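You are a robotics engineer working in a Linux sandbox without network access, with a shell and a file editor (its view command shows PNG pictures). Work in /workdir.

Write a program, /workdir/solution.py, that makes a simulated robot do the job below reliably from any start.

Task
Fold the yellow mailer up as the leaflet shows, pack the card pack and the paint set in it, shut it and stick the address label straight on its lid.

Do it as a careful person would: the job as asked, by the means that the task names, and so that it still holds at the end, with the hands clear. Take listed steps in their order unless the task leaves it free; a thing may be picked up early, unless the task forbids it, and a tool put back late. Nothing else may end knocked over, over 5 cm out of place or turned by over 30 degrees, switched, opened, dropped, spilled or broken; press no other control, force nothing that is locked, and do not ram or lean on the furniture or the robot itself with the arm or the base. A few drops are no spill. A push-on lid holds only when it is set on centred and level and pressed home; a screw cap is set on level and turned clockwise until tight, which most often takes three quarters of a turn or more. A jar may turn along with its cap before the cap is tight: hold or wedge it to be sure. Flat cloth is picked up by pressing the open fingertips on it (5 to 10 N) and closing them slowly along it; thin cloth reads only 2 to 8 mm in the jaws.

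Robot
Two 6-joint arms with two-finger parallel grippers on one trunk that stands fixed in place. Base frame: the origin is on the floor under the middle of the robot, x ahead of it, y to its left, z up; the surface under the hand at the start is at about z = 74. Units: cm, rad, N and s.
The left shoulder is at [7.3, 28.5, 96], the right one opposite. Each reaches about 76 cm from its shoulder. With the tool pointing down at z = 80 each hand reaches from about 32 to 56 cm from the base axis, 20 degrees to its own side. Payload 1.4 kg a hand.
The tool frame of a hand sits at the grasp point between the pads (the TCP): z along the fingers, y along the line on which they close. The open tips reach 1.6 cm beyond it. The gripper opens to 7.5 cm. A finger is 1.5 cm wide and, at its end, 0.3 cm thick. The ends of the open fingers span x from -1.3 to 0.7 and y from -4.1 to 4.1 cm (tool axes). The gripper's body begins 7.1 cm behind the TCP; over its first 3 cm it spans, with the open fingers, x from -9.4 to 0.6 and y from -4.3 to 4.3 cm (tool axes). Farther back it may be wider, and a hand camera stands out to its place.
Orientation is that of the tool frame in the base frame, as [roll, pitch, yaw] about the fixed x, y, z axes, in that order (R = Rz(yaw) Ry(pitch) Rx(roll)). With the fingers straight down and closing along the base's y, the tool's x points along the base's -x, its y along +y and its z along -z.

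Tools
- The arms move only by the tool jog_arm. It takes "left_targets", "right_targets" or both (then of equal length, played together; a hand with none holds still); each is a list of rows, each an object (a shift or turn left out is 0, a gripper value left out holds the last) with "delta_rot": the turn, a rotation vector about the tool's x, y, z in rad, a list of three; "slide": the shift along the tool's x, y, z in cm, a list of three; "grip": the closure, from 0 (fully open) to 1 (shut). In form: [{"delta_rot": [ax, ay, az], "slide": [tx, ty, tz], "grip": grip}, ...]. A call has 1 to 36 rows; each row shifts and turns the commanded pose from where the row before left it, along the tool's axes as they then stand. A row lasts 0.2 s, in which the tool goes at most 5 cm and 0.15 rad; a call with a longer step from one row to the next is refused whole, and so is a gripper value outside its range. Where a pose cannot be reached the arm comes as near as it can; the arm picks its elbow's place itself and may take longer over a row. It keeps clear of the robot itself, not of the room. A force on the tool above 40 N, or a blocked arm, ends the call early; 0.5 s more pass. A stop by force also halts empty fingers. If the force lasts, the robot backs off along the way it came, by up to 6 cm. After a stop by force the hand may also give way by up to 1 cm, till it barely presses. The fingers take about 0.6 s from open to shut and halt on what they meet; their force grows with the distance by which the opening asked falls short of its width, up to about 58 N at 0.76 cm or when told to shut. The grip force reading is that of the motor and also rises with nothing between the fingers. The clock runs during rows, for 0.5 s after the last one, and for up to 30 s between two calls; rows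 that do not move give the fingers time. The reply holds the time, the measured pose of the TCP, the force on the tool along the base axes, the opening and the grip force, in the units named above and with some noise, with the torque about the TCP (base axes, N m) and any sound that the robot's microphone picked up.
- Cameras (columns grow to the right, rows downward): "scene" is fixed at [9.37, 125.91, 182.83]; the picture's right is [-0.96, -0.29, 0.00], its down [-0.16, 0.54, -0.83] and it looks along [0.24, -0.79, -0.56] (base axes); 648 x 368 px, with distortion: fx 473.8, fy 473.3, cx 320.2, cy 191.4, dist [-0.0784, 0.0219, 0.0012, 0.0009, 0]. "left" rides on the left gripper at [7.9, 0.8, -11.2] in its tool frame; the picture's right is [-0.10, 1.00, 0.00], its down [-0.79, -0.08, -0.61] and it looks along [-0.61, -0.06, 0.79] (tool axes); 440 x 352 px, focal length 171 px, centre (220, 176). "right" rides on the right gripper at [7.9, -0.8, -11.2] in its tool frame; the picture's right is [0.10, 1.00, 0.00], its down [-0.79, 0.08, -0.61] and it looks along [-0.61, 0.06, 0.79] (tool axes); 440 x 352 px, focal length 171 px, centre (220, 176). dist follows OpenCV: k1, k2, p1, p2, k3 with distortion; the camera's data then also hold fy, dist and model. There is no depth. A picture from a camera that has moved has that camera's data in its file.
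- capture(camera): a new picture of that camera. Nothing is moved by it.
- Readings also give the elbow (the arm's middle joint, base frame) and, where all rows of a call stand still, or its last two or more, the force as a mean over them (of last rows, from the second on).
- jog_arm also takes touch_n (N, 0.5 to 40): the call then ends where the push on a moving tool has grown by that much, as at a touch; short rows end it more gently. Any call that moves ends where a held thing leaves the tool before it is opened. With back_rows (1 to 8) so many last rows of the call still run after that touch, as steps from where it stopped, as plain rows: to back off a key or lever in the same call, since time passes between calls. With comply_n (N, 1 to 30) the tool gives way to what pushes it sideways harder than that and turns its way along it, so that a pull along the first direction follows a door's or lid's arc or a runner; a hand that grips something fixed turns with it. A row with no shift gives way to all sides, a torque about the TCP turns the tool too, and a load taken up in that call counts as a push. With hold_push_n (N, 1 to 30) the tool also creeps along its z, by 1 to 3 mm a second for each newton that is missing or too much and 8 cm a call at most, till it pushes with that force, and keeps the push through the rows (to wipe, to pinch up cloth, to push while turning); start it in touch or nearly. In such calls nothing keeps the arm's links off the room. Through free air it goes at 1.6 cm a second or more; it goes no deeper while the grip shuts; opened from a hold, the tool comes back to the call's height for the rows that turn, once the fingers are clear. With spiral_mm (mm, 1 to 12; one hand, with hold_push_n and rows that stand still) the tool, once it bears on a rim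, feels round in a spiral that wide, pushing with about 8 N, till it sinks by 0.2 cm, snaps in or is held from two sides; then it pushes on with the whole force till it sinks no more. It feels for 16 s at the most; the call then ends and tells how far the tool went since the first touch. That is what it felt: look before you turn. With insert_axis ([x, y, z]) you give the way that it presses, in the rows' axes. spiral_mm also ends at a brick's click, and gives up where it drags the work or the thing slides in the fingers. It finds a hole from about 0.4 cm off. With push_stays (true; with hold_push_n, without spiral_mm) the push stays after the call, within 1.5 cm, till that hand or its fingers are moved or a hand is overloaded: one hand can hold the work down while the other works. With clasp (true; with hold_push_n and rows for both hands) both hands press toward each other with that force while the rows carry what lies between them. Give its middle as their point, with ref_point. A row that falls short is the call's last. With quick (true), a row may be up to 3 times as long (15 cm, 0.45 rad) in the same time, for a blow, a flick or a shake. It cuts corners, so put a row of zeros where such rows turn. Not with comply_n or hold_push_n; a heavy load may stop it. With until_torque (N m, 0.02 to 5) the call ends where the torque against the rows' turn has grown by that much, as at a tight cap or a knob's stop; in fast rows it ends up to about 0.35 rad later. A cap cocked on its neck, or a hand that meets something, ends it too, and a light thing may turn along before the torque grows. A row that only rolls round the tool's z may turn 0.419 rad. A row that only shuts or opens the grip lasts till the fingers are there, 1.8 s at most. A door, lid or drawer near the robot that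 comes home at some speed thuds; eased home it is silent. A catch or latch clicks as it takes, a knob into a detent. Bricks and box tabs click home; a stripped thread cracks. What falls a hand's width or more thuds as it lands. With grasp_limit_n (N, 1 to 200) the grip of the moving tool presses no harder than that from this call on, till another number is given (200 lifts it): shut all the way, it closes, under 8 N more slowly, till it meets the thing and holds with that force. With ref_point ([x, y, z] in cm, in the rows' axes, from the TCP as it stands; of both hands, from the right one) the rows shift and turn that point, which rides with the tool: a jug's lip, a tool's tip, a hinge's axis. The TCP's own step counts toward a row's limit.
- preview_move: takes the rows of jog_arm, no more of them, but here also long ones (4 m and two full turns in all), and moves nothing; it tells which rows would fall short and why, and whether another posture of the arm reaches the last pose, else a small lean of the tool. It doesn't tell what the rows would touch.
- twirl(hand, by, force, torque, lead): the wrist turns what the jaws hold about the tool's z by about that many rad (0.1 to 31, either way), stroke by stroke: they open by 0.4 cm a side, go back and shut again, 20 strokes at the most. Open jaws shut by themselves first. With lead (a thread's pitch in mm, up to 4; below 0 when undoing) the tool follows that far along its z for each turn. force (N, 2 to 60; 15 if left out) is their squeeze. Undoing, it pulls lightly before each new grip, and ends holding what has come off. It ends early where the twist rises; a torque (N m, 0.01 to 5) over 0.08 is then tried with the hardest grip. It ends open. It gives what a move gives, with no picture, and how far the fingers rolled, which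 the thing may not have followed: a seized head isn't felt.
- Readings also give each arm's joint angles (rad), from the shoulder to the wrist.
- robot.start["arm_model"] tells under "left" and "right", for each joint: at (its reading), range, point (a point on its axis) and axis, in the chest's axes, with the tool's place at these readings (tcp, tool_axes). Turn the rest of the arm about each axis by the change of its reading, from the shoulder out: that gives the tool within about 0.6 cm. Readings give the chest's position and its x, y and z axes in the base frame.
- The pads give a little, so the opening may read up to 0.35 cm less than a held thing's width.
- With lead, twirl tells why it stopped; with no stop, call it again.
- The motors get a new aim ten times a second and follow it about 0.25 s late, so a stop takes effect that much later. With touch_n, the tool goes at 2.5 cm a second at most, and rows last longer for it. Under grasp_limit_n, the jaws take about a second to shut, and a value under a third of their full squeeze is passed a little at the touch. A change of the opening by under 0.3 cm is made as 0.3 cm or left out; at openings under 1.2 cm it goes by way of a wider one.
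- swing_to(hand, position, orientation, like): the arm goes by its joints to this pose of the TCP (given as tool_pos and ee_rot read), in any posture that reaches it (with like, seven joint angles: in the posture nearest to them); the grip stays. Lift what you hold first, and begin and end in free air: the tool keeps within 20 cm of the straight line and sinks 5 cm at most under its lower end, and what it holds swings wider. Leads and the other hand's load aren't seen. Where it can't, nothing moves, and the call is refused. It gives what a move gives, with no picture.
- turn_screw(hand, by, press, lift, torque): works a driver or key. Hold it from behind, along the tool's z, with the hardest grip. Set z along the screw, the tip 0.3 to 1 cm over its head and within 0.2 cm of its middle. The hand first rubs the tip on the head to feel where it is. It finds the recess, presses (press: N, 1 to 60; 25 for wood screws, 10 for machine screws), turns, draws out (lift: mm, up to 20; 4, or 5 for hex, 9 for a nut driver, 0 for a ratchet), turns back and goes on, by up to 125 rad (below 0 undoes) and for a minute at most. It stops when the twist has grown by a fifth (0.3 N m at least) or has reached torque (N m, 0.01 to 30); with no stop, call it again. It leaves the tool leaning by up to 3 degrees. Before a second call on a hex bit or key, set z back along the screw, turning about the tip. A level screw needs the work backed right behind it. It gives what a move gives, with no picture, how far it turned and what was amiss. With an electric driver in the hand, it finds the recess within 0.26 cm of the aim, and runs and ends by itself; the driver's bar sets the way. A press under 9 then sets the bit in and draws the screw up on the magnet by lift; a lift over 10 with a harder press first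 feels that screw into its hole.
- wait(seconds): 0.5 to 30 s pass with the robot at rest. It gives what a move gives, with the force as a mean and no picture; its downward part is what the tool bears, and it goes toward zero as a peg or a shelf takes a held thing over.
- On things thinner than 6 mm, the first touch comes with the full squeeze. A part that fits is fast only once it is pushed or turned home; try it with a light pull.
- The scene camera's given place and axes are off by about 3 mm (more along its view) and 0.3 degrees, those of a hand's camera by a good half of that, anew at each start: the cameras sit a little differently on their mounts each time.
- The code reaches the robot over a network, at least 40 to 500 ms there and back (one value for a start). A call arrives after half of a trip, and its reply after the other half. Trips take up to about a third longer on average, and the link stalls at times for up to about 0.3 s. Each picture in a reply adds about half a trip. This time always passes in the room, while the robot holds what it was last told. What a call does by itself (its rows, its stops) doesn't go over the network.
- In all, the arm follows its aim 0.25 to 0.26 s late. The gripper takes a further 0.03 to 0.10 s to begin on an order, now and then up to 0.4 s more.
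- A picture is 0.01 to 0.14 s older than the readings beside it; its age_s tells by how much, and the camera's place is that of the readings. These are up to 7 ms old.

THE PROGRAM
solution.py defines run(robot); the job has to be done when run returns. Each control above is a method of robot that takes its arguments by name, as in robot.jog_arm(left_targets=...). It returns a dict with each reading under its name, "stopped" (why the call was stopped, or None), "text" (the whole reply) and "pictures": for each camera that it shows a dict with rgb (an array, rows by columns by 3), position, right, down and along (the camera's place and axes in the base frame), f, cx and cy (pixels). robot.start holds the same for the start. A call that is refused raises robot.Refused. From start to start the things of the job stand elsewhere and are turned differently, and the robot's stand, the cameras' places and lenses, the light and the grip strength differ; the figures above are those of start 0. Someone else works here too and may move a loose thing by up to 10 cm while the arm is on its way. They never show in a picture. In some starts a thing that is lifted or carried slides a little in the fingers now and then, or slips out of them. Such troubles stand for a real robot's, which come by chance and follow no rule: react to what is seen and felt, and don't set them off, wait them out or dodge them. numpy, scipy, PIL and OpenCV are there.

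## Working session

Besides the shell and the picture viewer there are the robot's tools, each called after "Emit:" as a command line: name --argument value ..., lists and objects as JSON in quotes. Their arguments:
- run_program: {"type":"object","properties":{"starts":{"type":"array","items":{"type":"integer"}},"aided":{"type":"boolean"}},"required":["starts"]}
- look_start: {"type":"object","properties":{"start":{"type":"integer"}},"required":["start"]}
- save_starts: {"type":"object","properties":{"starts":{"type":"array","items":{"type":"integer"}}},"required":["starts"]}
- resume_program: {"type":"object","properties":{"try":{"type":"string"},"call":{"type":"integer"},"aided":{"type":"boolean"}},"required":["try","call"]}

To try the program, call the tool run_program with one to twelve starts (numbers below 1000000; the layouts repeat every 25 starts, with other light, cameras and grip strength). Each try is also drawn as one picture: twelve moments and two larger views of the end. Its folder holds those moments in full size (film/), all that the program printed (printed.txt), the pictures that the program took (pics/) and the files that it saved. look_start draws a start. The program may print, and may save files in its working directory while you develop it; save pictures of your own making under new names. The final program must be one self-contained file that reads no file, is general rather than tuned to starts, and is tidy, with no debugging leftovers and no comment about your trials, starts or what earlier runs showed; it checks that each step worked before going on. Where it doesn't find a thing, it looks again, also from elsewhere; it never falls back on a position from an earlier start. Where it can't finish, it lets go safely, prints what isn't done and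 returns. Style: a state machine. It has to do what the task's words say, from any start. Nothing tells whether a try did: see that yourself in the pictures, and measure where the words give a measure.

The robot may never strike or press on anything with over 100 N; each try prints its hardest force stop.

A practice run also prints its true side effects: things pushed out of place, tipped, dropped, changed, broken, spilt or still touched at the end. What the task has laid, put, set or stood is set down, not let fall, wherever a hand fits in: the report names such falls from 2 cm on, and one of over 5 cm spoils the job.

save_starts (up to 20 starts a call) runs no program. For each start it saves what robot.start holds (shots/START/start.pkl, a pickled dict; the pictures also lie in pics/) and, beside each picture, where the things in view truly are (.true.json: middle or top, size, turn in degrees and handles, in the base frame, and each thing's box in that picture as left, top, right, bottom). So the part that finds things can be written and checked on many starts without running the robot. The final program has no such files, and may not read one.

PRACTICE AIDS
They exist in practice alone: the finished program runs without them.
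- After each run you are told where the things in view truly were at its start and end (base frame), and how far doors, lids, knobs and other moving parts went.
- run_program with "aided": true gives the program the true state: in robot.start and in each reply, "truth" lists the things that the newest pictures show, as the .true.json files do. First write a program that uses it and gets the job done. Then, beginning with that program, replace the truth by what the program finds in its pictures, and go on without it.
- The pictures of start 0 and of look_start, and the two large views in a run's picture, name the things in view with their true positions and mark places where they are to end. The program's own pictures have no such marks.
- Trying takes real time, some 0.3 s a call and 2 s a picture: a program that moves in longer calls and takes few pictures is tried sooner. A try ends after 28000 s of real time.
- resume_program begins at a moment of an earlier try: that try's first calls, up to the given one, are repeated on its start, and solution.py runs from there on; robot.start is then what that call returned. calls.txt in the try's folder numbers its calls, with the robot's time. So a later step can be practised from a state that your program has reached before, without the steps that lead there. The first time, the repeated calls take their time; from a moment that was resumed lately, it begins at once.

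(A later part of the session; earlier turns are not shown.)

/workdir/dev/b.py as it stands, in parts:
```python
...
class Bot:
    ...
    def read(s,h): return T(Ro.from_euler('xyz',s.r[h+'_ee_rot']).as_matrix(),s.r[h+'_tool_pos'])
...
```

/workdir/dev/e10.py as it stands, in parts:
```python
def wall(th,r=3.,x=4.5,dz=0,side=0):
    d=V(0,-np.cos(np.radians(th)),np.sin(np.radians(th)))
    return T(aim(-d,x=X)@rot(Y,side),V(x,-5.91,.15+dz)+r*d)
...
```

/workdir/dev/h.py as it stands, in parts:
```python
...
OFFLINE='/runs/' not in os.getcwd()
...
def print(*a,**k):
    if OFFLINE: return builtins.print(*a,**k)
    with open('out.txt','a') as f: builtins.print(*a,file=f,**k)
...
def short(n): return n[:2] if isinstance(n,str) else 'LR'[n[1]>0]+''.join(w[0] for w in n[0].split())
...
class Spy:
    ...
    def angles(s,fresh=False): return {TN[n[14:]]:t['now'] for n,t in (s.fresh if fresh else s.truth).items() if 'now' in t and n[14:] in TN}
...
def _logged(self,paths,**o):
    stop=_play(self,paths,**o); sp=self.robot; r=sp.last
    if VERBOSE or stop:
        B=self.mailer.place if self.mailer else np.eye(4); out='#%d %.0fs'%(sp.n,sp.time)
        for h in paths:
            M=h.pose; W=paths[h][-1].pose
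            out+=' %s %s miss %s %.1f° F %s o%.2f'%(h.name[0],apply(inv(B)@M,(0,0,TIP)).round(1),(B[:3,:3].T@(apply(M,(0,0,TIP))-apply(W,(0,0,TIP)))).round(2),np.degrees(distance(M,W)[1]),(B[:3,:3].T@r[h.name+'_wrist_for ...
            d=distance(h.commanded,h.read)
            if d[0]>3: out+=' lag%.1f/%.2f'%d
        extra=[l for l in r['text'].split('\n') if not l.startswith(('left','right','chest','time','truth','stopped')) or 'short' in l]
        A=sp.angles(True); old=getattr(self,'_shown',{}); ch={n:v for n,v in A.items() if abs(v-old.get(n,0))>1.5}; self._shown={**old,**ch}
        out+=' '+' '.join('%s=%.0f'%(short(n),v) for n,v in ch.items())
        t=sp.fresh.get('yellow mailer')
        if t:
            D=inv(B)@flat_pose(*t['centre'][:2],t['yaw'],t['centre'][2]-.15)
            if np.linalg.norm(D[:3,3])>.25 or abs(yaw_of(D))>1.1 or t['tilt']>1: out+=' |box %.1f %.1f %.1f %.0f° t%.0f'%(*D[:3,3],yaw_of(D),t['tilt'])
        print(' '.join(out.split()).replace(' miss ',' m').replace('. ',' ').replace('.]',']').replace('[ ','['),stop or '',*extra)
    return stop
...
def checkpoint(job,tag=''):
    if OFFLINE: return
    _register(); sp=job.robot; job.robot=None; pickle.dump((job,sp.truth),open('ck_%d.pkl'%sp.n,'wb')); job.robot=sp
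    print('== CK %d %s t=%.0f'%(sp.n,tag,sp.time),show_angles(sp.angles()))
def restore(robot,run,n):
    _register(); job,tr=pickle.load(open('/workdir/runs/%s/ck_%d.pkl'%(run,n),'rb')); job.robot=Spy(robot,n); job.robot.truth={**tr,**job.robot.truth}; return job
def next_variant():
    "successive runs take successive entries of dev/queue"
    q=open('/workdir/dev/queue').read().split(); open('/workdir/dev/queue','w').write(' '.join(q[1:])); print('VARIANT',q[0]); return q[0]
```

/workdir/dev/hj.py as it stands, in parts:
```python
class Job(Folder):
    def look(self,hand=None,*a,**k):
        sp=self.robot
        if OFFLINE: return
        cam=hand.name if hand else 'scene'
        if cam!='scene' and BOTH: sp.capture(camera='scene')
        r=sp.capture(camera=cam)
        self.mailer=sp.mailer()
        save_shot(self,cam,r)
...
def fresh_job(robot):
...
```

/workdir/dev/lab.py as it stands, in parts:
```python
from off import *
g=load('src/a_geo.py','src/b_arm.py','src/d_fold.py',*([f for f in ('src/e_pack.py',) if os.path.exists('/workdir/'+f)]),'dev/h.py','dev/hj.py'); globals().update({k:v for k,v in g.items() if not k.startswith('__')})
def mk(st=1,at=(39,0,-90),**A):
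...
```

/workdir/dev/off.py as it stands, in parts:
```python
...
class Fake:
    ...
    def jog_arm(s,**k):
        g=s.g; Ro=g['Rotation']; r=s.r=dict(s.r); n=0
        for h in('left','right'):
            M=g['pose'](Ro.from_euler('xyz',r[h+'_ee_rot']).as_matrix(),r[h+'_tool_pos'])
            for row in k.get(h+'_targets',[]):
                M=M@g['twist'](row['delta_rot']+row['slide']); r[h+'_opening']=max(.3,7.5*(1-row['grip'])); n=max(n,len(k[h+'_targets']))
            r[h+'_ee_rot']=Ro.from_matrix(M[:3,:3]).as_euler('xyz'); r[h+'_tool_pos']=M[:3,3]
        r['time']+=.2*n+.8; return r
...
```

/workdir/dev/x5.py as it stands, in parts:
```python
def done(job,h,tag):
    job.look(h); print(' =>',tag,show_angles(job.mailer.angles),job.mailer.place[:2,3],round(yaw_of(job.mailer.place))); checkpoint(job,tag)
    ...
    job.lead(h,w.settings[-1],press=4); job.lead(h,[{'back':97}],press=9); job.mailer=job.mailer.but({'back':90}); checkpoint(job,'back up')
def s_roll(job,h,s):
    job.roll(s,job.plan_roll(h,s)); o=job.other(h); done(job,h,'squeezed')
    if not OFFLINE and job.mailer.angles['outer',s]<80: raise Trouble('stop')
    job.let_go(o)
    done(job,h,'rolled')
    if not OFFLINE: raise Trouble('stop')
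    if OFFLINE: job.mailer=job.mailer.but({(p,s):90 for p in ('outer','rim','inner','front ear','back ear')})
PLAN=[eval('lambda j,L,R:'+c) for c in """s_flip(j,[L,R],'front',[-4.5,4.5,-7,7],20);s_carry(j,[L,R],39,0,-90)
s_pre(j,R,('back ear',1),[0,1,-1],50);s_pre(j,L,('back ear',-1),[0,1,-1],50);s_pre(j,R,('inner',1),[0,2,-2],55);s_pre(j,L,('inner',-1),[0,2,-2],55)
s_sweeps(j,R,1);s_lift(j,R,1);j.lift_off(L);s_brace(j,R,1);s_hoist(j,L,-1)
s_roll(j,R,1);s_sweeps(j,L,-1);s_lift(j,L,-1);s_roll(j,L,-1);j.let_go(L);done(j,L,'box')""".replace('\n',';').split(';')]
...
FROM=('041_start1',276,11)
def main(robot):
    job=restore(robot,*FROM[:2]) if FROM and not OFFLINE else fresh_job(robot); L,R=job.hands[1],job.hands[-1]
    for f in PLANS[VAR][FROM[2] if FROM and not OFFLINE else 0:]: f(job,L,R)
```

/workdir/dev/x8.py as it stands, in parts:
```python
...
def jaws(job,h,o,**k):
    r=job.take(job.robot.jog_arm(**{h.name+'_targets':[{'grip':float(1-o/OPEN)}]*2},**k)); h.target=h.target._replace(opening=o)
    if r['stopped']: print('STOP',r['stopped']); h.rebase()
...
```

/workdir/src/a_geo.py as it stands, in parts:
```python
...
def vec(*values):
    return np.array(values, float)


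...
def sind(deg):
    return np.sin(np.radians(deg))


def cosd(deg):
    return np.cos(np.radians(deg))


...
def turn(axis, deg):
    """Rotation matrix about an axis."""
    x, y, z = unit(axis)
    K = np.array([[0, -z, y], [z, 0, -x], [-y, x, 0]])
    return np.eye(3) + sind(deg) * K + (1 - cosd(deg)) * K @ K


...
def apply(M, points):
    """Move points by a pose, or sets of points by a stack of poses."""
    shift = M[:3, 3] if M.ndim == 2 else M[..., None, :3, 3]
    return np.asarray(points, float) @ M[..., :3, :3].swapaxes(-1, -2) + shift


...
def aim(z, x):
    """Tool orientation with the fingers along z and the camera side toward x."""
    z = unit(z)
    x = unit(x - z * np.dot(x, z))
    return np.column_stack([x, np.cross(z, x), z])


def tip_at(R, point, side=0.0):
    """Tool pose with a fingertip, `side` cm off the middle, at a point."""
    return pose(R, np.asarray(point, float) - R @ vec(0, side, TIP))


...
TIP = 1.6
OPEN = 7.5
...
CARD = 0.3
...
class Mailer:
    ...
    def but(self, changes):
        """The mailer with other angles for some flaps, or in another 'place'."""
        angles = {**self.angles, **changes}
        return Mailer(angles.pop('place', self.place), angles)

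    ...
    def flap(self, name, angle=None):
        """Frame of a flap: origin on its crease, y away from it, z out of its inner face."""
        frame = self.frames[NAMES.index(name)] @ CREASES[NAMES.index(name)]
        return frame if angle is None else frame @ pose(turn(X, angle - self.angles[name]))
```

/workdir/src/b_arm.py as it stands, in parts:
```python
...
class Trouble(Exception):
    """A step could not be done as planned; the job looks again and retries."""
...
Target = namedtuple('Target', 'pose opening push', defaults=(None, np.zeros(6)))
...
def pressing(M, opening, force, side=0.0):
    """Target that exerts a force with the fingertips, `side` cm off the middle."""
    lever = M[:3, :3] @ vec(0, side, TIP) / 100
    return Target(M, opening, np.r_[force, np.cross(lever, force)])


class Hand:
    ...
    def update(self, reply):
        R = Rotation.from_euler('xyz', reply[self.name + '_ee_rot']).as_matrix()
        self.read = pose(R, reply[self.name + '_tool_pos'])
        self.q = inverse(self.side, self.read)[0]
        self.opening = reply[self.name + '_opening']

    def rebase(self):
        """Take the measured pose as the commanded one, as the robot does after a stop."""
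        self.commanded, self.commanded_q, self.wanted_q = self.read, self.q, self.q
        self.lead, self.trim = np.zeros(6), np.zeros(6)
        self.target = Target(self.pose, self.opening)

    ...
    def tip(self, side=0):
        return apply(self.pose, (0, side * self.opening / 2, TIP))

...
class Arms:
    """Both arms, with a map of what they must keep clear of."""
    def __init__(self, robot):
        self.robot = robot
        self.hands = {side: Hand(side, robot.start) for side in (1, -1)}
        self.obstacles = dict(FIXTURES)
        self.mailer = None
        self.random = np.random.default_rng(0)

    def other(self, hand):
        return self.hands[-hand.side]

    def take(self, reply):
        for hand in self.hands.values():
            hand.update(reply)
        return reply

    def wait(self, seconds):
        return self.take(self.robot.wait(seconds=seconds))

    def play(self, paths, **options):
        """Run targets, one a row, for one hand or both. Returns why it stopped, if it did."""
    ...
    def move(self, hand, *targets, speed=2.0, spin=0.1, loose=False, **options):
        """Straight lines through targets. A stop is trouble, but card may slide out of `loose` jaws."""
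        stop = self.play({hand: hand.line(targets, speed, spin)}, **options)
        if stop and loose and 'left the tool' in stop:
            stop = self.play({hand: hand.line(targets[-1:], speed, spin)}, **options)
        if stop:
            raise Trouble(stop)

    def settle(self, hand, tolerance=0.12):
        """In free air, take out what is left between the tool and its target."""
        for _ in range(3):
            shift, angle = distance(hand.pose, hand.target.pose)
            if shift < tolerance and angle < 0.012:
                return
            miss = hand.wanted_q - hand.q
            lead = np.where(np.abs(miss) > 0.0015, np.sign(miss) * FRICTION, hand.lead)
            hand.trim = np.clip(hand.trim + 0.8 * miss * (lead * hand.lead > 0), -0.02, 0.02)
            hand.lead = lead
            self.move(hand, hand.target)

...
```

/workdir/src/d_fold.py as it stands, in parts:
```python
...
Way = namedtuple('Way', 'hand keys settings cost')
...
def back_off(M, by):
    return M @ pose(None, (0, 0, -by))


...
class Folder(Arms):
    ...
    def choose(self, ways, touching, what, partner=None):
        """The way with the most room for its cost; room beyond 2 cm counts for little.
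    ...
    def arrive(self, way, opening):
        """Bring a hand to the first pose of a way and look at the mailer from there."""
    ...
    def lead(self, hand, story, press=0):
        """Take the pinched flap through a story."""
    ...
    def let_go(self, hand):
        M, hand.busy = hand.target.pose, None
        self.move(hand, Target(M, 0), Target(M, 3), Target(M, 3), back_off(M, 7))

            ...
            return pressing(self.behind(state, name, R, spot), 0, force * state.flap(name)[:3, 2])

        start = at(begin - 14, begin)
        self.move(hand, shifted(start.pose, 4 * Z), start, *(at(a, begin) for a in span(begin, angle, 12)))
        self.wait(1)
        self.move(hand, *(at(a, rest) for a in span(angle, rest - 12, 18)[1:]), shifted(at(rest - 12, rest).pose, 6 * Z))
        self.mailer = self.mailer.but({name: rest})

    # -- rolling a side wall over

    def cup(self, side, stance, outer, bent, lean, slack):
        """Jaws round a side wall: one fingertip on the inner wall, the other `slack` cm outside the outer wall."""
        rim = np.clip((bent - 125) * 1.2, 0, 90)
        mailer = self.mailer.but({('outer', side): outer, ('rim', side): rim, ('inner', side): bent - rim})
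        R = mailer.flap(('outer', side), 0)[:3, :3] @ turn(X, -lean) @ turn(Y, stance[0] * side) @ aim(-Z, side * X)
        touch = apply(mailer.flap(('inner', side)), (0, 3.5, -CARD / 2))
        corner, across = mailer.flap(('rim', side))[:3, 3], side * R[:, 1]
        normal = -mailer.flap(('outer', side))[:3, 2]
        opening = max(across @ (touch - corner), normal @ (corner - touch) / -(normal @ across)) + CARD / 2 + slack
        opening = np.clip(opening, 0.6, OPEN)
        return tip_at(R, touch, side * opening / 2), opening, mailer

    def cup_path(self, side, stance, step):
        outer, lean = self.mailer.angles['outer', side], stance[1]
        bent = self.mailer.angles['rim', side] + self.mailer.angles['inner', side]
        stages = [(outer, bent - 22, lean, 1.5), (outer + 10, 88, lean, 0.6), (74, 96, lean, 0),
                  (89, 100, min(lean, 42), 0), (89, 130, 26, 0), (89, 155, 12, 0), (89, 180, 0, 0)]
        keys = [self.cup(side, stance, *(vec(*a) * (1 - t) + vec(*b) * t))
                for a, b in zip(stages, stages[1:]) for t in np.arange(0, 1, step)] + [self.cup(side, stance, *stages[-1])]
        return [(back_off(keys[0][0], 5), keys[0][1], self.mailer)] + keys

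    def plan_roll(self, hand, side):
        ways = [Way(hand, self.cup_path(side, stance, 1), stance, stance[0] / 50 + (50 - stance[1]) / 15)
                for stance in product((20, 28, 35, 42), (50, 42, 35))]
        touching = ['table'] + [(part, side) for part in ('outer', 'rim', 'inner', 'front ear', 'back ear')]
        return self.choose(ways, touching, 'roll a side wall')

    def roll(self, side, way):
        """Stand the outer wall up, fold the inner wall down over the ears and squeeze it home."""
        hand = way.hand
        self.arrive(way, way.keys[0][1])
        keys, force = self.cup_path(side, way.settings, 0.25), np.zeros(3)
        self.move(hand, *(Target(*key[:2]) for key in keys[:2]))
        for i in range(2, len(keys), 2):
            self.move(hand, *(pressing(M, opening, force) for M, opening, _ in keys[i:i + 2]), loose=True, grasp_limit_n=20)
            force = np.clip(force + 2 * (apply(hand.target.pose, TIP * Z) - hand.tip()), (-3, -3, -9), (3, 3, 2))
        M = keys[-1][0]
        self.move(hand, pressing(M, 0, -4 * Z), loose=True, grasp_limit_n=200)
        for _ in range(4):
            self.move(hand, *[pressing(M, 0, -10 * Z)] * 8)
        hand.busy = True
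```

```bash
cd /workdir; python3 - <<'EOF'
s=open('src/d_fold.py').read()
i=s.index('    # -- rolling a side wall over')
s=s[:i]+'''    # -- rolling a side wall over

    def cup(self, side, outer, bent, lean, slack, slant, y):
        """Jaws round a side wall: one fingertip on the inner wall, the other `slack` cm outside the outer wall."""
        rim = np.clip((bent - 135) * 1.3, 0, 90)
        mailer = self.mailer.but({('outer', side): outer, ('rim', side): rim, ('inner', side): bent - rim})
        R = mailer.flap(('outer', side), 0)[:3, :3] @ turn(X, -lean) @ turn(Y, slant * side) @ aim(-Z, side * X)
        touch = apply(mailer.flap(('inner', side)), (-y * side, 3.5, -CARD / 2))
        corner, across = mailer.flap(('rim', side))[:3, 3], side * R[:, 1]
        normal = -mailer.flap(('outer', side))[:3, 2]
        opening = max(across @ (touch - corner), normal @ (corner - touch) / -(normal @ across)) + CARD / 2 + slack
        opening = np.clip(opening, 0.6, OPEN)
        return tip_at(R, touch, side * opening / 2), opening, mailer

    def cup_path(self, side, stance, step):
        (slant, lean), outer = stance, self.mailer.angles['outer', side]
        bent = self.mailer.angles['rim', side] + self.mailer.angles['inner', side]
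        stages = np.array([(outer, bent - 22, lean, 1.5, slant, 0.5), (outer + 10, 88, lean, 0.6, slant, 0.5),
                           (74, 96, lean, 0, slant, 0.5), (89, 100, min(lean, 42), 0, slant, 0.5),
                           (89, 130, 24, 0, max(slant, 40), 1), (89, 150, 8, 0, max(slant, 44), 1.5)])
        keys = [self.cup(side, *(a * (1 - t) + b * t)) for a, b in zip(stages, stages[1:]) for t in np.arange(0, 1, step)]
        return [(back_off(keys[0][0], 5), keys[0][1], self.mailer)] + keys + [self.cup(side, *stages[-1])]

    def over_wall(self, side, opening, y=3.4, z=1.8):
        """Jaws deep over a rolled wall, the outer finger on it; at the usual depth the hand's heel is on the rim."""
        R = self.mailer.flap(('outer', side), 0)[:3, :3] @ turn(Y, 48 * side) @ aim(-Z, side * X)
        return tip_at(R, apply(self.mailer.place, (side * (9.45 - opening / 2), y, z)))

    def plan_roll(self, hand, side):
        ways = []
        for stance in product((20, 28, 35, 42), (50, 42, 35)):
            keys = self.cup_path(side, stance, 1)
            keys.append((self.over_wall(side, 2.5, z=3.5), 2.5, keys[-1][2]))
            ways.append(Way(hand, keys, stance, abs(stance[0] - 35) / 50 + (50 - stance[1]) / 15))
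        touching = ['table'] + [(part, side) for part in ('outer', 'rim', 'inner', 'front ear', 'back ear')]
        return self.choose(ways, touching, 'roll a side wall')

    def roll(self, side, way):
        """Stand the outer wall up, fold the inner wall down over the ears and squeeze it till the rim gives."""
        hand = way.hand
        self.arrive(way, way.keys[0][1])
        keys, force = self.cup_path(side, way.settings, 0.25), np.zeros(3)
        self.move(hand, *(Target(*key[:2]) for key in keys[:2]), grasp_limit_n=200)
        for i in range(2, len(keys), 2):
            self.move(hand, *(pressing(M, opening, force) for M, opening, _ in keys[i:i + 2]), loose=True)
            force = np.clip(force + 2 * (apply(hand.target.pose, TIP * Z) - hand.tip()), (-3, -3, -7), (3, 3, 2))
        hand.busy = True
        for _ in range(8):
            self.move(hand, *[pressing(self.over_wall(side, 1, 1.5, 3.6), 0, -5 * Z)] * 4, loose=True)
            if hand.opening < 1.05:
                return
        raise Trouble('the side wall does not close')

    def seat(self, hand, side):
        """Press the rim with the heel of the hand and close the jaws by steps, till the tabs click."""
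        def heel(opening, force):
            M = self.over_wall(side, max(opening, 0.9))
            return Target(M, opening, np.r_[-force * Z, np.cross(M[:3, :3] @ vec(0.6, 0, -6.6) / 100, -force * Z)])

        clicks = self.clicks
        self.move(hand, Target(hand.pose, hand.opening), Target(hand.pose, 2.0), loose=True)
        self.move(hand, Target(self.over_wall(side, 2.0, z=3.2), 2.0), speed=0.6, loose=True)
        for most in (25, 28, 31):
            self.move(hand, heel(2.4, 2), speed=0.6, loose=True)
            for opening in (2.4, 2.05, 1.7, 1.35, 0.9, 0):
                while -hand.target.push[2] < most - 0.1:
                    self.play({hand: [heel(hand.target.opening, min(6 - hand.target.push[2], most))] * 2})
                self.jaws(hand, opening)
                if self.clicks > clicks:
                    self.move(hand, heel(1.6, 2), loose=True)
                    return
        raise Trouble('the tabs do not click')
'''
open('src/d_fold.py','w').write(s)
s=open('src/b_arm.py').read()
s=s.replace("""        self.mailer = None
""","""        self.mailer = None
        self.clicks = 0
""")
s=s.replace("""            hand.update(reply)
        return reply
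""","""            hand.update(reply)
        self.clicks += str(reply.get('heard')).count('click')
        return reply
""")
s=s.replace("""    def settle(self, hand""","""    def jaws(self, hand, opening, **options):
        \"\"\"Work the fingers and leave the arm as it is told.\"\"\"
        rows = [{'grip': float(1 - opening / OPEN)}] * 2
        if self.take(self.robot.jog_arm(**{hand.name + '_targets': rows}, **options))['stopped']:
            hand.rebase()
        hand.target = hand.target._replace(opening=opening)

    def settle(self, hand""")
open('src/b_arm.py','w').write(s)
s=open('dev/x5.py').read()
i=s.index('def s_roll'); j=s.index('PLAN=')
s=s[:i]+'''def s_roll(job,h,s):
    o=job.other(h)
    if s>0: job.lead(o,[{'back':86}],press=9)
    job.roll(s,job.plan_roll(h,s)); done(job,h,'squeezed')
    if not OFFLINE: job.seat(h,s)
    if OFFLINE: job.mailer=job.mailer.but({(p,s):90 for p in ('outer','rim','inner','front ear','back ear')}); job.move(h,Target(job.over_wall(s,1.6),1.6))
    job.let_go(o)
    job.move(h,Target(job.over_wall(s,1,1,3.5),1.6),loose=True); job.move(h,pressing(job.over_wall(s,.9,1,3.5),0,-5*Z),loose=True)
    done(job,h,'rolled')
'''+s[j:]
s=s.replace("FROM[:2]) if FROM and not OFFLINE else fresh_job(robot);","FROM[:2]) if FROM and not OFFLINE else fresh_job(robot); job.clicks=0;")
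open('dev/x5.py','w').write(s)
s=open('dev/h.py').read()
s+='''
_jaws=Arms.jaws
def _lj(self,hand,o,**k):
    _jaws(self,hand,o,**k); sp=self.robot; r=sp.last
    if OFFLINE: return
    A=sp.angles(True); old=getattr(self,'_shown',{}); ch={n:v for n,v in A.items() if abs(v-old.get(n,0))>1.5}; self._shown={**old,**ch}
    print('#%d jaws %.2f>%.2f grip %.0f Fz %.0f'%(sp.n,o,hand.opening,r[hand.name+'_finger_force'],r[hand.name+'_wrist_force'][2]),' '.join('%s=%.0f'%(short(n),v) for n,v in ch.items()),(r['stopped'] or '')[:70])
Arms.jaws=_lj
'''
s=s.replace("stop or '',*extra)","(stop or '')[:75])")
open('dev/h.py','w').write(s)
EOF
cd dev; sed -i "s/if hand.opening < 1.05:/if hand.opening < 1.05:/" ../src/d_fold.py; cat off.py | head -30; ./o x5.py | tail -22
```

```text
import sys,os,pickle,json
os.environ['OPENBLAS_NUM_THREADS']='1'
def load(*files):
    g={'__name__':'solmod'}; exec(compile(''.join(open('/workdir/'+f).read() for f in files),'sol','exec'),g); return g
class Refused(Exception): pass
class Fake:
    Refused=Refused
    def __init__(s,g,st=1):
        s.g=g; s.start={k:v for k,v in pickle.load(open(f'/workdir/shots/{st}/start.pkl','rb')).items()}; s.r=dict(s.start); s.r['stopped']=None; s.r['text']=''; s.r.pop('truth',None)
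    def jog_arm(s,**k):
        g=s.g; Ro=g['Rotation']; r=s.r=dict(s.r); n=0
        for h in('left','right'):
            M=g['pose'](Ro.from_euler('xyz',r[h+'_ee_rot']).as_matrix(),r[h+'_tool_pos'])
            for row in k.get(h+'_targets',[]):
                M=M@g['twist'](row['delta_rot']+row['slide']); r[h+'_opening']=max(.3,7.5*(1-row['grip'])); n=max(n,len(k[h+'_targets']))
            r[h+'_ee_rot']=Ro.from_matrix(M[:3,:3]).as_euler('xyz'); r[h+'_tool_pos']=M[:3,3]
        r['time']+=.2*n+.8; return r
    def wait(s,seconds): s.r['time']+=seconds; return s.r
def truth(s):
    T={}
    for c in ['scene','left','right']:
        for t in json.load(open(f'/workdir/shots/{s}/pics/000_{c}.true.json'))['things']: T[t['name']]=t
    return T
 > pinch a flap right ((0, 0, 1), 2.4, 74.2, (Ro=48 Ri=48, Ro=96 Ri=0)) cost 1.2 k6 Rr/finger0:4.2 j4:7.6
 => lifted fr=93 Rfe=86 Rbe=88 Ro=49 Ri=7 Lbe=65 Li=74 [39.  0.] -90
 > pinch a flap right ((-5, -15, -1), 2.4, 92.8, (fr=89)) cost 1.0 k2 Ri/cam:2.4 trunk/body:11.9
 > pinch a flap left ((-1, 0, -1), 2.8, 82.92, (ba=54)) cost 1.6 k3 Lfe/cam:1.7 other:2.2
 => hoisted fr=89 ba=24 Rfe=86 Rbe=88 Ro=49 Ri=7 Lbe=65 Li=74 [39.  0.] -90
 > pinch a flap left ((0, 30, -1), 2.8, 64.92, (ba=87)) cost 1.5 k3 table/cam:1.8 fr/body:2.0
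 => hoisted fr=89 ba=43 Rfe=86 Rbe=88 Ro=49 Ri=7 Lbe=65 Li=74 [39.  0.] -90
 > pinch a flap left ((0, 40, -1), 2.8, 64.92, (ba=95)) cost 1.7 k3 fr/body:1.7 table/cam:2.1
 > roll a side wall right (35, 50) cost 0.7 k7 Rfe/cam:2.5 table/cam:4.4
 => squeezed fr=89 ba=86 Rfe=86 Rbe=88 Ro=49 Ri=7 Lbe=65 Li=74 [39.  0.] -90
 => rolled fr=89 ba=86 Rfe=90 Rbe=90 Ro=90 Rr=90 Ri=90 Lbe=65 Li=74 [39.  0.] -90
 > sweep a flap round left (yaw -178 tilt 16, (0.4, 4), 148) cost 2.0 k1 trunk/cam:1.0 fr/finger8:3.0
 => swept fr=89 ba=86 Rfe=90 Rbe=90 Ro=90 Rr=90 Ri=90 Lfe=86 Lbe=65 Li=74 [39.  0.] -90
 > sweep a flap round left (yaw -92 tilt 16, (0, 4), 152) cost 2.4 k5 j6:1.2 Lw/body:1.4
 => swept fr=89 ba=86 Rfe=90 Rbe=90 Ro=90 Rr=90 Ri=90 Lfe=86 Lbe=88 Li=74 [39.  0.] -90
 > pinch a flap left ((-2, -25, -1), 2.4, 74.2, (Lo=48 Li=48, Lo=96 Li=0)) cost 1.9 k1 feeder/finger5:2.5 trunk/cam:4.8
 => lifted fr=89 ba=86 Rfe=90 Rbe=90 Ro=90 Rr=90 Ri=90 Lfe=86 Lbe=88 Lo=49 Li=7 [39.  0.] -90
 > roll a side wall left (42, 50) cost 1.1 k1 feeder/finger5:1.8 Li/body:4.1
 => squeezed fr=89 ba=86 Rfe=90 Rbe=90 Ro=90 Rr=90 Ri=90 Lfe=86 Lbe=88 Lo=49 Li=7 [39.  0.] -90
 => rolled fr=89 ba=86 Rfe=90 Rbe=90 Ro=90 Rr=90 Ri=90 Lfe=90 Lbe=90 Lo=90 Lr=90 Li=90 [39.  0.] -90
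 => box fr=89 ba=86 Rfe=90 Rbe=90 Ro=90 Rr=90 Ri=90 Lfe=90 Lbe=90 Lo=90 Lr=90 Li=90 [39.  0.] -90
cpu 17.14738893508911
```

```bash
cd /workdir; dev/mk dev/x5.py
```

```text
(no output)
```

Emit:
resume_program --try "041_start1" --call 276 --aided true

```text
start 1: the program ran to its end; ended at 506 s after 71 calls; force stops 0; side effects: parcel left back ear is still touched; parcel right side is still touched; parcel right inner is still touched; parcel right roll is still touched; picture: runs/056_start1/film.png
truly, at the start (base frame, cm): yellow mailer middle [36.7, 1.4, 74.1], turned -88.0 degrees; card pack middle [44.5, -31.8, 76.0], turned -172.0 degrees; yellow mailer inside top [37.1, 1.4, 74.3], turned -88.0 degrees; paint set middle [45.1, -41.8, 76.0], turned -179.0 degrees; address label middle [42.7, 30.3, 81.5], turned -73.0 degrees; yellow mailer left front ear middle [27.6, 12.8, 74.1], turned to -0.0 degrees (shut 90.0, open 0.0); yellow mailer left outer wall middle [36.4, 13.8, 74.1], turned to -0.0 degrees (shut 90.0, open 0.0); yellow mailer left wall top middle [36.3, 17.2, 74.1], turned to 0.0 degrees (shut 90.0, open 0.0); yellow mailer front wall middle [27.8, 1.2, 74.1], turned to 0.0 degrees (shut 90.0, open 0.0); yellow mailer left inner wall middle [36.2, 20.5, 74.1], turned to 0.0 degrees (shut 90.0, open 0.0); yellow mailer left back ear middle [45.2, 13.3, 74.1], turned to 0.0 degrees (shut 90.0, open 0.0); yellow mailer back wall middle [45.7, 1.7, 74.1], turned to -0.0 degrees (shut 90.0, open 0.0); yellow mailer right inner wall middle [37.2, -17.7, 74.1], turned to 0.0 degrees (shut 90.0, open 0.0); yellow mailer right wall top middle [37.1, -14.3, 74.1], turned to 0.0 degrees (shut 90.0, open 0.0);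 yellow mailer right front ear middle [28.2, -10.4, 74.1], turned to -0.0 degrees (shut 90.0, open 0.0); yellow mailer right outer wall middle [37.1, -11.0, 74.1], turned to -0.0 degrees (shut 90.0, open 0.0)
truly, at the end (base frame, cm): yellow mailer middle [41.2, 0.0, 74.3], turned -89.0 degrees; card pack middle [44.5, -31.8, 76.0], turned -172.0 degrees; paint set middle [45.1, -41.8, 76.0], turned -179.0 degrees; address label middle [42.7, 30.3, 81.5], turned -73.0 degrees; yellow mailer right outer wall middle [41.4, -9.4, 77.2], turned to 90.4 degrees (shut 90.0, open 0.0); yellow mailer right inner wall middle [41.4, -8.7, 77.5], turned to 110.1 degrees (shut 90.0, open 0.0); yellow mailer left back ear middle [44.9, 10.3, 77.6], turned to 61.8 degrees (shut 90.0, open 0.0); yellow mailer right front ear middle [37.7, -9.1, 77.3], turned to 89.9 degrees (shut 90.0, open 0.0); yellow mailer left outer wall middle [40.9, 12.4, 74.4], turned to 0.1 degrees (shut 90.0, open 0.0); yellow mailer left wall top middle [40.8, 15.8, 74.5], turned to -0.5 degrees (shut 90.0, open 0.0); yellow mailer left inner wall middle [40.8, 17.2, 77.3], turned to 68.7 degrees (shut 90.0, open 0.0); yellow mailer left front ear middle [34.3, 11.4, 77.3], turned to -8.2 degrees (shut 90.0, open 0.0); yellow mailer left lid wing middle [48.4, 10.5, 86.2], turned to 0.2 degrees (shut 90.0, open 0.0); yellow mailer back wall middle [47.4, 0.1, 77.3], turned to 82.8 degrees (shut 90.0, open 0.0); yellow mailer front wall middle [34.9, -0.2, 77.3], turned to 83.5 degrees (shut 90.0, open 0.0); yellow mailer right lid wing middle [48.8, -10.4, 86.0], turned to 0.3 degrees (shut 90.0, open 0.0)
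truly, parts that move: yellow mailer left front ear turns from 90 (shut) to 0 (open) degrees: -0 at the start, -8.3 to -0 on the way, -8.2 at the end; yellow mailer left outer wall turns from 90 (shut) to 0 (open) degrees: -0 at the start, -0 to 0.2 on the way, 0.1 at the end; yellow mailer left wall top turns from 90 (shut) to 0 (open) degrees: 0 at the start, -0.5 to 0 on the way, -0.5 at the end; yellow mailer front wall turns from 90 (shut) to 0 (open) degrees: 0 at the start, 0 to 83.5 on the way, 83.5 at the end; yellow mailer left inner wall turns from 90 (shut) to 0 (open) degrees: 0 at the start, 0 to 69 on the way, 68.7 at the end; yellow mailer left back ear turns from 90 (shut) to 0 (open) degrees: 0 at the start, 0 to 64.1 on the way, 61.8 at the end; yellow mailer back wall turns from 90 (shut) to 0 (open) degrees: -0 at the start, -0 to 92 on the way, 82.8 at the end; yellow mailer right inner wall turns from 90 (shut) to 0 (open) degrees: 0 at the start, 0 to 128.4 on the way, 110.1 at the end
```

```bash
cd /workdir; dev/lg 056_start1
```

```text
#277 422s l [-10.2 3.4 3.4] m[0.21 -0 -0.07] 1.9° F [-1 -1 8] o0.21 lag5.7/0.19 ba=81 |box 0.2 -0.2 -0.1 0° t0 
 > roll a side wall right (35, 50) cost 0.7 k7 Rfe/cam:2.5 table/cam:4.4
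#278 425s r [19.3 -2.3 9.9] m[-0.15 0.07 0.13] 0.5° F [0 0 1] o3.26 |box 0.2 -0.2 -0.1 0° t0 
#282 428s r [13.9 0.5 7.5] m[-0.07 0.02 0.25] 0.3° F [1 -1 2] o4.55 Ri=54 Rr=1 Ro=55 
#283 429s r [11.5 0.5 6.5] m[-0 0.04 0.21] 0.6° F [1 -1 2] o4.55 Rr=4 Ri=82 Ro=61 
#284 430s r [10.4 0.5 6.2] m[0.1 -0.01 0.06] 0.3° F [1 -1 3] o4.56 Ri=88 Ro=68 
#285 431s r [9.2 0.5 5.8] m[0.07 -0.01 0.06] 0.4° F [2 -1 3] o4.56 Ri=91 Ro=76 
#286 432s r [8.4 0.6 5.4] m[0.02 0.05 0.01] 0.5° F [1 -0 -0] o4.56 Rr=6 Ri=95 Ro=83 
#287 433s r [7.9 0.5 4.9] m[0.16 -0.02 -0.07] 0.4° F [0 -0 0] o4.80 Ri=98 Ro=90 
#288 435s r [7.9 0.5 4.6] m[0.06 -0.23 -0.01] 0.7° F [1 -1 1] o3.93 Rr=8 Ri=113 
#289 437s r [8.1 0.7 4.2] m[0 -0.33 -0.03] 0.6° F [1 -2 0] o3.16 Ri=128 
#290 438s r [8.2 0.9 4 ] m[-0.07 -0.39 -0.02] 1.3° F [1 -2 2] o2.66 Rr=18 
#291 440s r [8.4 1.4 4 ] m[-0.01 -0.12 0.23] 0.5° F [0 1 0] o2.18 Rr=24 |box 0.1 0.4 0.0 0° t1 stopped in row 2 (right hand): the held thing left the 
#292 441s r [8.3 1.6 4 ] m[-0.08 0.12 0.15] 0.7° F [2 -1 2] o2.18 |box -0.0 0.5 0.0 1° t0 
#293 443s r [8.8 1.6 3.7] m[-0.18 0.09 0.15] 0.8° F [1 1 5] o0.83 lag3.5/0.11 Ri=123 Rr=56 |box -0.0 0.5 0.0 1° t0 
 => squeezed fr=83 ba=81 Rfe=90 Rbe=90 Ro=90 Rr=56 Ri=123 Lfe=-8 Lbe=63 Li=69 [40.1 -0.3] -91
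== CK 295 squeezed t=443 Lfe=-8 fr=83 Li=69 Lbe=63 ba=81 Ri=123 Rr=56 Rfe=90 Ro=90 Rbe=90
#296 444s r [8.8 1.1 3.9] m[-0.03 0.24 0.14] 0.3° F [-1 1 0] o2.04 Ri=117 Rr=42 |box 0.3 0.0 0.0 1° t0 
#297 446s r [8.7 3.2 3.2] m[0.22 -0.18 0.04] 0.8° F [2 -2 2] o2.00 Ri=122 Lbe=60 |box 0.1 0.8 0.0 4° t0 
#298 447s r [8.3 3.4 2 ] m[0.08 0.04 0.17] 0.5° F [2 -2 5] o2.44 |box 0.2 0.8 0.0 4° t0 
#299 448s r [8.3 3.4 2 ] m[0.02 0.01 0.17] 0.6° F [1 -2 11] o2.44 lag4.0/0.12 |box 0.2 0.8 0.0 4° t0 
#300 449s r [8.3 3.4 1.9] m[0.03 0.02 0.1 ] 0.6° F [0 -0 15] o2.44 lag6.9/0.20 |box 0.2 0.8 0.0 4° t0 
#301 450s r [8.5 3.3 1.8] m[0.2 -0.1 -0.04] 0.9° F [1 -0 21] o2.44 lag9.6/0.29 Ri=121 |box 0.2 0.8 0.0 4° t0 
#302 451s r [8.5 3 1.4] m[0.25 -0.42 -0.37] 1.9° F [-1 1 27] o2.44 lag11.5/0.35 Rr=45 |box 0.2 0.8 0.0 4° t0 
#303 jaws 2.40>2.44 grip 1 Fz 26  
#304 jaws 2.05>1.93 grip 3 Fz 26 Rr=51 
#305 jaws 1.70>1.57 grip 1 Fz 1 Rr=53 stopped in row 2 (right hand): the held thing left the tool; the comma
#306 457s r [8.5 3.5 1.8] m[-0.06 0.09 0.04] 0.5° F [-1 2 8] o1.55 |box -0.1 1.0 0.1 4° t1 
#307 458s r [8.5 3.4 1.8] m[-0.13 -0.02 -0.03] 0.5° F [-1 3 12] o1.55 lag5.8/0.18 |box -0.1 1.0 0.0 4° t1 
#308 459s r [8.6 3.3 1.7] m[-0.04 -0.09 -0.1 ] 0.5° F [-2 1 14] o1.54 lag8.6/0.27 |box -0.1 0.9 0.0 4° t1 
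#309 460s r [8.5 3.1 1.6] m[-0.05 -0.27 -0.25] 0.6° F [-2 3 22] o1.54 lag11.2/0.36 Ri=118 Rr=55 |box -0.1 0.9 0.0 4° t1 
#310 461s r [8.6 3.1 1.5] m[-0 -0.3 -0.32] 0.7° F [-2 2 24] o1.54 lag11.6/0.37 |box -0.0 0.9 0.1 4° t1 
#311 jaws 1.35>1.27 grip 1 Fz 25 Rr=58 
#312 jaws 0.90>0.92 grip 16 Fz 3 Rr=61 stopped in row 2 (right hand): the held thing left the tool; the comma
#313 466s r [8.7 3.5 1.8] m[-0.31 0.06 -0.01] 0.4° F [-1 2 6] o0.92 lag3.1/0.09 |box -0.1 1.1 0.1 3° t1 
#314 467s r [8.6 3.3 1.7] m[-0.45 -0.09 -0.06] 0.6° F [1 3 11] o0.92 lag6.0/0.19 |box -0.1 1.1 0.1 3° t1 
#315 468s r [8.7 3.2 1.6] m[-0.27 -0.24 -0.19] 0.6° F [-1 3 14] o0.92 lag8.6/0.27 |box -0.1 1.1 0.1 3° t1 
#316 469s r [8.7 3.1 1.5] m[-0.27 -0.29 -0.28] 0.9° F [-0 2 22] o0.92 lag11.4/0.36 |box -0.1 1.0 0.1 3° t1 
#317 470s r [8.8 3.2 1.5] m[-0.19 -0.23 -0.28] 0.8° F [-2 2 22] o0.92 lag11.8/0.38 |box -0.1 1.0 0.1 3° t1 
#318 jaws 0.00>0.88 grip 53 Fz 22  
#319 472s r [8.2 3.4 1.6] m[-0.01 -0.03 -0.21] 1.1° F [2 -2 6] o2.44 Ri=102 Rbe=92 Rr=64 |box 0.1 1.0 0.1 3° t1 
#320 473s r [8.1 3.3 1.6] m[-0.14 -0.14 -0.16] 1.1° F [1 2 11] o2.44 lag4.1/0.11 |box 0.1 1.0 0.1 3° t1 
#321 474s r [8.1 3.2 1.6] m[-0.17 -0.17 -0.24] 1.1° F [0 2 16] o2.44 lag6.9/0.20 Ri=99 Rr=67 |box 0.1 1.0 0.1 3° t1 
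#322 475s r [8.2 3 1.4] m[-0.05 -0.4 -0.45] 1.4° F [-0 2 20] o2.44 lag9.5/0.29 Ri=97 Rr=68 |box 0.1 1.0 0.1 4° t1 
#323 476s r [8.3 2.9 1 ] m[0 -0.53 -0.8 ] 1.8° F [0 2 25] o2.44 lag12.0/0.37 |box 0.1 1.0 0.1 3° t1 
#324 478s r [8.3 2.8 0.9] m[0.04 -0.6 -0.88] 2.0° F [-2 3 25] o2.44 lag12.9/0.40 Rr=70 |box 0.1 1.0 0.1 3° t1 
#325 jaws 2.40>2.44 grip 0 Fz 26 Ri=95 
#326 jaws 2.05>1.90 grip 3 Fz 28 Ri=100 Rr=72 
#327 jaws 1.70>1.78 grip 10 Fz 28 Rfe=92 
#328 jaws 1.35>1.47 grip 16 Fz 29 Ri=105 Rr=70 
#329 jaws 0.90>0.88 grip 53 Fz 6 Ri=111 Lbe=62 Rbe=90 Rfe=90 ba=83 stopped in row 2 (right hand): the held thing left the tool; the comma
#330 485s r [8.6 3.4 1.6] m[-0.37 -0.02 -0.17] 0.9° F [-1 3 9] o0.87 |box -0.2 1.3 0.2 2° t2 
#331 486s r [8.7 3.4 1.6] m[-0.32 0.01 -0.19] 1.0° F [-3 2 14] o0.85 lag5.9/0.18 |box -0.2 1.3 0.2 2° t2 
#332 487s r [8.8 3.1 1.4] m[-0.18 -0.27 -0.41] 1.3° F [-2 3 17] o0.85 lag8.4/0.26 |box -0.2 1.3 0.2 2° t2 
#333 488s r [8.7 3.1 1.4] m[-0.26 -0.31 -0.38] 1.4° F [-3 3 21] o0.85 lag11.3/0.36 |box -0.2 1.3 0.2 2° t2 
#334 489s r [8.7 2.9 1.2] m[-0.31 -0.47 -0.6 ] 1.7° F [-2 4 24] o0.85 lag13.0/0.41 |box -0.2 1.3 0.2 2° t1 
#335 jaws 0.00>0.85 grip 53 Fz 24  
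#336 492s r [8 3.2 1.7] m[-0.24 -0.16 -0.1 ] 0.4° F [1 0 6] o2.45 Ri=97 Rbe=92 |box -0.1 1.1 0.1 2° t1 
#337 493s r [7.9 3.2 1.7] m[-0.33 -0.2 -0.12] 0.4° F [1 0 12] o2.45 lag4.1/0.13 |box -0.1 1.1 0.1 2° t1 
#338 494s r [7.9 3.1 1.6] m[-0.3 -0.29 -0.24] 0.7° F [1 2 17] o2.45 lag6.9/0.21 Ri=94 Rr=71 |box -0.1 1.1 0.1 3° t1 
#339 495s r [8 3 1.3] m[-0.21 -0.42 -0.49] 1.2° F [1 -0 24] o2.45 lag9.5/0.30 Ri=91 Rr=74 |box -0.1 1.0 0.1 3° t1 
#340 496s r [8.1 2.8 0.9] m[-0.11 -0.62 -0.94] 1.9° F [-0 1 27] o2.45 lag11.9/0.38 Rr=76 |box -0.1 1.0 0.1 3° t1 
#341 497s r [8.3 2.9 0.9] m[0.01 -0.54 -0.95] 1.8° F [-3 1 30] o2.45 lag14.3/0.45 Ri=88 Rr=78 |box -0.1 1.0 0.1 3° t1 
#342 jaws 2.40>2.45 grip 0 Fz 31  
#343 jaws 2.05>2.25 grip 11 Fz 34  
#344 jaws 1.70>1.96 grip 25 Fz 36 Ri=94 Rr=75 Rfe=93 
#345 jaws 1.35>1.65 grip 31 Fz 36 Ri=100 Rr=72 
#346 jaws 0.90>1.20 grip 31 Fz 38 Ri=108 Rr=69 
#347 jaws 0.00>0.88 grip 53 Fz 34 Ri=110 Rbe=90 Rfe=90 
TROUBLE the tabs do not click
```

```bash
cd /workdir; python3 - <<'EOF'
s=open('src/d_fold.py').read()
i=s.index('        clicks = self.clicks')
s=s[:i]+'''        def press(most):
            while -hand.target.push[2] < most - 0.1:
                self.play({hand: [heel(hand.target.opening, min(7 - hand.target.push[2], most))] * 2})

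        clicks = self.clicks
        self.move(hand, Target(hand.pose, hand.opening), Target(hand.pose, 1.7), loose=True)
        self.move(hand, Target(self.over_wall(side, 1.7, z=3.2), 1.7), heel(1.7, 2), speed=0.6, loose=True)
        for most in (25, 28, 28, 31):
            self.jaws(hand, 1.0)
            press(most)
            for opening in (2.9, 2.45, 2.1, 1.75, 1.4, 1.0):
                if opening == 2.9:
                    self.play({hand: [heel(2, 12), heel(2.9, 12), heel(2.9, 12)]})
                press(most)
                self.jaws(hand, opening)
                self.wait(0.5)
                if self.clicks > clicks:
                    self.move(hand, heel(1.6, 2), loose=True)
                    return
        raise Trouble('the tabs do not click')
'''
open('src/d_fold.py','w').write(s)
s=open('dev/h.py').read()
s=s.replace("""print('#%d jaws %.2f>%.2f""","""s_=-hand.side; o_,m_,i_=(A.get((n,s_),np.nan) for n in('outer','rim','inner')); tab=' tab %.2f %.2f '%(9.32+6.12*cosd(o_)+.67*cosd(o_+m_)+6.19*cosd(o_+m_+i_),.15+6.12*sind(o_)+.67*sind(o_+m_)+6.19*sind(o_+m_+i_)-.15*abs(cosd(o_+m_+i_)))
    print(tab+'#%d jaws %.2f>%.2f""")
open('dev/h.py','w').write(s)
EOF
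cat >> dev/x8.py <<'EOF'
def e1(job,L,R):
    job.jaws(R,1.5); job.lead(L,[{'back':97}],press=9); job.seat(R,1); job.look(R)
def e2(job,L,R):
    job.seat(R,1); job.look(R)
def main(robot):
    job=restore(robot,'056_start1',295); L,R=job.hands[1],job.hands[-1]
    globals()[next_variant()](job,L,R); checkpoint(job,'end')
EOF
dev/mk dev/x8.py; echo "e1 e2" > dev/queue
```

```text
(no output)
```

Emit:
resume_program --try "056_start1" --call 295 --aided true

```text
start 1: the program ran to its end; ended at 493 s after 40 calls; force stops 0; side effects: parcel left back ear is still touched; parcel right roll is still touched; picture: runs/057_start1/film.png
truly, at the start (base frame, cm): yellow mailer middle [36.7, 1.4, 74.1], turned -88.0 degrees; card pack middle [44.5, -31.8, 76.0], turned -172.0 degrees; yellow mailer inside top [37.1, 1.4, 74.3], turned -88.0 degrees; paint set middle [45.1, -41.8, 76.0], turned -179.0 degrees; address label middle [42.7, 30.3, 81.5], turned -73.0 degrees; yellow mailer left front ear middle [27.6, 12.8, 74.1], turned to -0.0 degrees (shut 90.0, open 0.0); yellow mailer left outer wall middle [36.4, 13.8, 74.1], turned to -0.0 degrees (shut 90.0, open 0.0); yellow mailer left wall top middle [36.3, 17.2, 74.1], turned to 0.0 degrees (shut 90.0, open 0.0); yellow mailer front wall middle [27.8, 1.2, 74.1], turned to 0.0 degrees (shut 90.0, open 0.0); yellow mailer left inner wall middle [36.2, 20.5, 74.1], turned to 0.0 degrees (shut 90.0, open 0.0); yellow mailer left back ear middle [45.2, 13.3, 74.1], turned to 0.0 degrees (shut 90.0, open 0.0); yellow mailer back wall middle [45.7, 1.7, 74.1], turned to -0.0 degrees (shut 90.0, open 0.0); yellow mailer right inner wall middle [37.2, -17.7, 74.1], turned to 0.0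 degrees (shut 90.0, open 0.0); yellow mailer right wall top middle [37.1, -14.3, 74.1], turned to 0.0 degrees (shut 90.0, open 0.0); yellow mailer right front ear middle [28.2, -10.4, 74.1], turned to -0.0 degrees (shut 90.0, open 0.0); yellow mailer right outer wall middle [37.1, -11.0, 74.1], turned to -0.0 degrees (shut 90.0, open 0.0)
truly, at the end (base frame, cm): yellow mailer middle [41.6, -0.6, 74.2], turned -89.0 degrees; card pack middle [44.5, -31.8, 76.0], turned -172.0 degrees; paint set middle [45.1, -41.8, 76.0], turned -179.0 degrees; address label middle [42.7, 30.3, 81.5], turned -73.0 degrees; yellow mailer right inner wall middle [41.8, -9.2, 77.2], turned to 87.7 degrees (shut 90.0, open 0.0); yellow mailer right outer wall middle [41.8, -10.0, 77.2], turned to 89.6 degrees (shut 90.0, open 0.0); yellow mailer left back ear middle [44.8, 9.6, 77.0], turned to 63.5 degrees (shut 90.0, open 0.0); yellow mailer right front ear middle [38.4, -9.7, 77.2], turned to 89.5 degrees (shut 90.0, open 0.0); yellow mailer left outer wall middle [41.3, 11.8, 74.2], turned to 0.2 degrees (shut 90.0, open 0.0); yellow mailer left wall top middle [41.2, 15.2, 74.2], turned to -0.5 degrees (shut 90.0, open 0.0); yellow mailer left inner wall middle [41.2, 16.6, 77.0], turned to 68.8 degrees (shut 90.0, open 0.0); yellow mailer left front ear middle [34.9, 10.8, 77.1], turned to -8.2 degrees (shut 90.0, open 0.0); yellow mailer left lid wing middle [47.0, 10.0, 86.1], turned to 0.2 degrees (shut 90.0, open 0.0); yellow mailer back wall middle [47.4, -0.5, 77.2], turned to 91.1 degrees (shut 90.0, open 0.0); yellow mailer front wall middle [35.6, -0.8, 77.2], turned to 87.9 degrees (shut 90.0, open 0.0); yellow mailer right lid wing middle [47.6, -10.9, 86.1], turned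 to -1.0 degrees (shut 90.0, open 0.0)
truly, parts that move: yellow mailer left front ear turns from 90 (shut) to 0 (open) degrees: -0 at the start, -8.3 to -0 on the way, -8.2 at the end; yellow mailer left outer wall turns from 90 (shut) to 0 (open) degrees: -0 at the start, -0 to 0.2 on the way, 0.2 at the end; yellow mailer left wall top turns from 90 (shut) to 0 (open) degrees: 0 at the start, -0.5 to 0 on the way, -0.5 at the end; yellow mailer front wall turns from 90 (shut) to 0 (open) degrees: 0 at the start, 0 to 87.9 on the way, 87.9 at the end; yellow mailer left inner wall turns from 90 (shut) to 0 (open) degrees: 0 at the start, 0 to 69 on the way, 68.8 at the end; yellow mailer left back ear turns from 90 (shut) to 0 (open) degrees: 0 at the start, 0 to 66.3 on the way, 63.5 at the end; yellow mailer back wall turns from 90 (shut) to 0 (open) degrees: -0 at the start, -0 to 92 on the way, 91.1 at the end; yellow mailer right inner wall turns from 90 (shut) to 0 (open) degrees: 0 at the start, 0 to 128.4 on the way, 87.7 at the end
```

```bash
cd /workdir; dev/lg 057_start1 | sed 's/m\[.*F/F/; s/|box.*//' | cut -c1-110
```

```text
VARIANT e1
 tab 7.87 0.56 #296 jaws 1.50>1.41 grip 4 Fz 3 Rr=48 
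#297 447s l [-9.5 3.6 3 ] F [-1 2 2] o0.21 lag8.5/0.26 Ri=121 Lbe=66 Rr=52 
#298 449s r [9.1 0.3 2.9] F [1 -0 1] o1.67 Rr=48 
#299 451s r [9.3 3.1 1.9] F [3 -3 8] o1.71 Lbe=61 
 tab 8.69 0.44 #300 jaws 1.00>0.88 grip 44 Fz 1 Lbe=63 Rr=57 stopped in row 2 (right hand): the held thing lef
#301 454s r [9.3 3.1 1.8] F [1 -2 12] o0.85 lag3.7/0.10 
#302 455s r [9.2 3.1 1.8] F [1 -1 16] o0.85 lag7.1/0.21 
#303 456s r [9.3 2.9 1.6] F [1 -2 24] o0.85 lag10.1/0.31 
#304 457s r [9.4 2.6 1.1] F [2 -1 26] o0.85 lag11.6/0.36 
#305 458s r [8.4 3 1.5] F [0 -2 14] o2.88 lag5.6/0.16 Ri=87 Rr=75 Rfe=92 
#306 459s r [8.4 3 1.4] F [1 -1 20] o2.88 lag8.8/0.26 Ri=82 Rr=80 
#307 460s r [8.8 2.7 1.2] F [-1 1 23] o2.88 lag11.3/0.34 Ri=80 Rfe=90 Rr=84 
 tab 6.91 0.37 #308 jaws 2.90>2.87 grip 0 Fz 24 Ri=78 Rr=86 
 tab 6.98 0.32 #310 jaws 2.45>2.53 grip 7 Fz 25 Ri=81 Rbe=94 Rfe=92 Rr=84 
 tab 7.16 0.32 #312 jaws 2.10>2.31 grip 20 Fz 26 Ri=86 Rr=80 
 tab 7.53 0.32 #314 jaws 1.75>1.95 grip 22 Fz 27 Ri=95 Rr=75 
 tab 8.05 0.32 #316 jaws 1.40>1.51 grip 7 Fz 26 Ri=104 Rbe=91 Rfe=90 Rr=70 
 tab 8.70 0.27 #318 jaws 1.00>1.04 grip 4 Fz 4 Ri=107 Rr=73 stopped in row 2 (right hand): the held thing left
 tab 8.70 0.27 #320 jaws 1.00>1.02 grip 3 Fz 4  
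#321 478s r [9 3.5 1.8] F [1 -0 0] o1.02 Ri=105 Rr=75 
#322 480s r [9 3.6 1.8] F [0 1 -0] o0.99 
#323 481s r [9 3.4 1.6] F [-1 0 6] o0.99 lag3.5/0.11 
#324 482s r [8.9 3.3 1.5] F [-0 1 9] o1.01 lag6.8/0.21 Ri=103 Rr=77 
#325 483s r [8.9 3 1.3] F [-1 3 14] o0.99 lag9.9/0.31 Ri=100 Rr=80 
  SOUND #326 heard: click, click ['heard']
#326 484s r [8.9 3 1.3] F [-1 2 22] o0.99 lag13.1/0.42 
#327 485s r [8.2 3.2 1.4] F [2 -1 12] o2.90 lag5.7/0.17 Ri=98 
#328 486s r [8.3 3.1 1.3] F [-1 0 19] o2.88 lag8.9/0.27 Ri=95 Rr=85 
#329 487s r [8.4 2.9 1 ] F [-0 2 23] o2.88 lag11.9/0.36 Ri=88 Rr=92 
#330 488s r [8.5 2.9 1 ] F [-2 3 25] o2.88 lag12.8/0.40 
 tab 8.69 0.06 #331 jaws 2.90>2.88 grip 0 Fz 25  
#333 492s r [9 3.4 1.5] F [-2 1 0] o1.61 
== CK 335 end t=492 Lfe=-8 fr=88 Li=69 Lbe=64 ba=91 Ri=88 Rr=92 Rfe=90 Ro=90 Rbe=90
```

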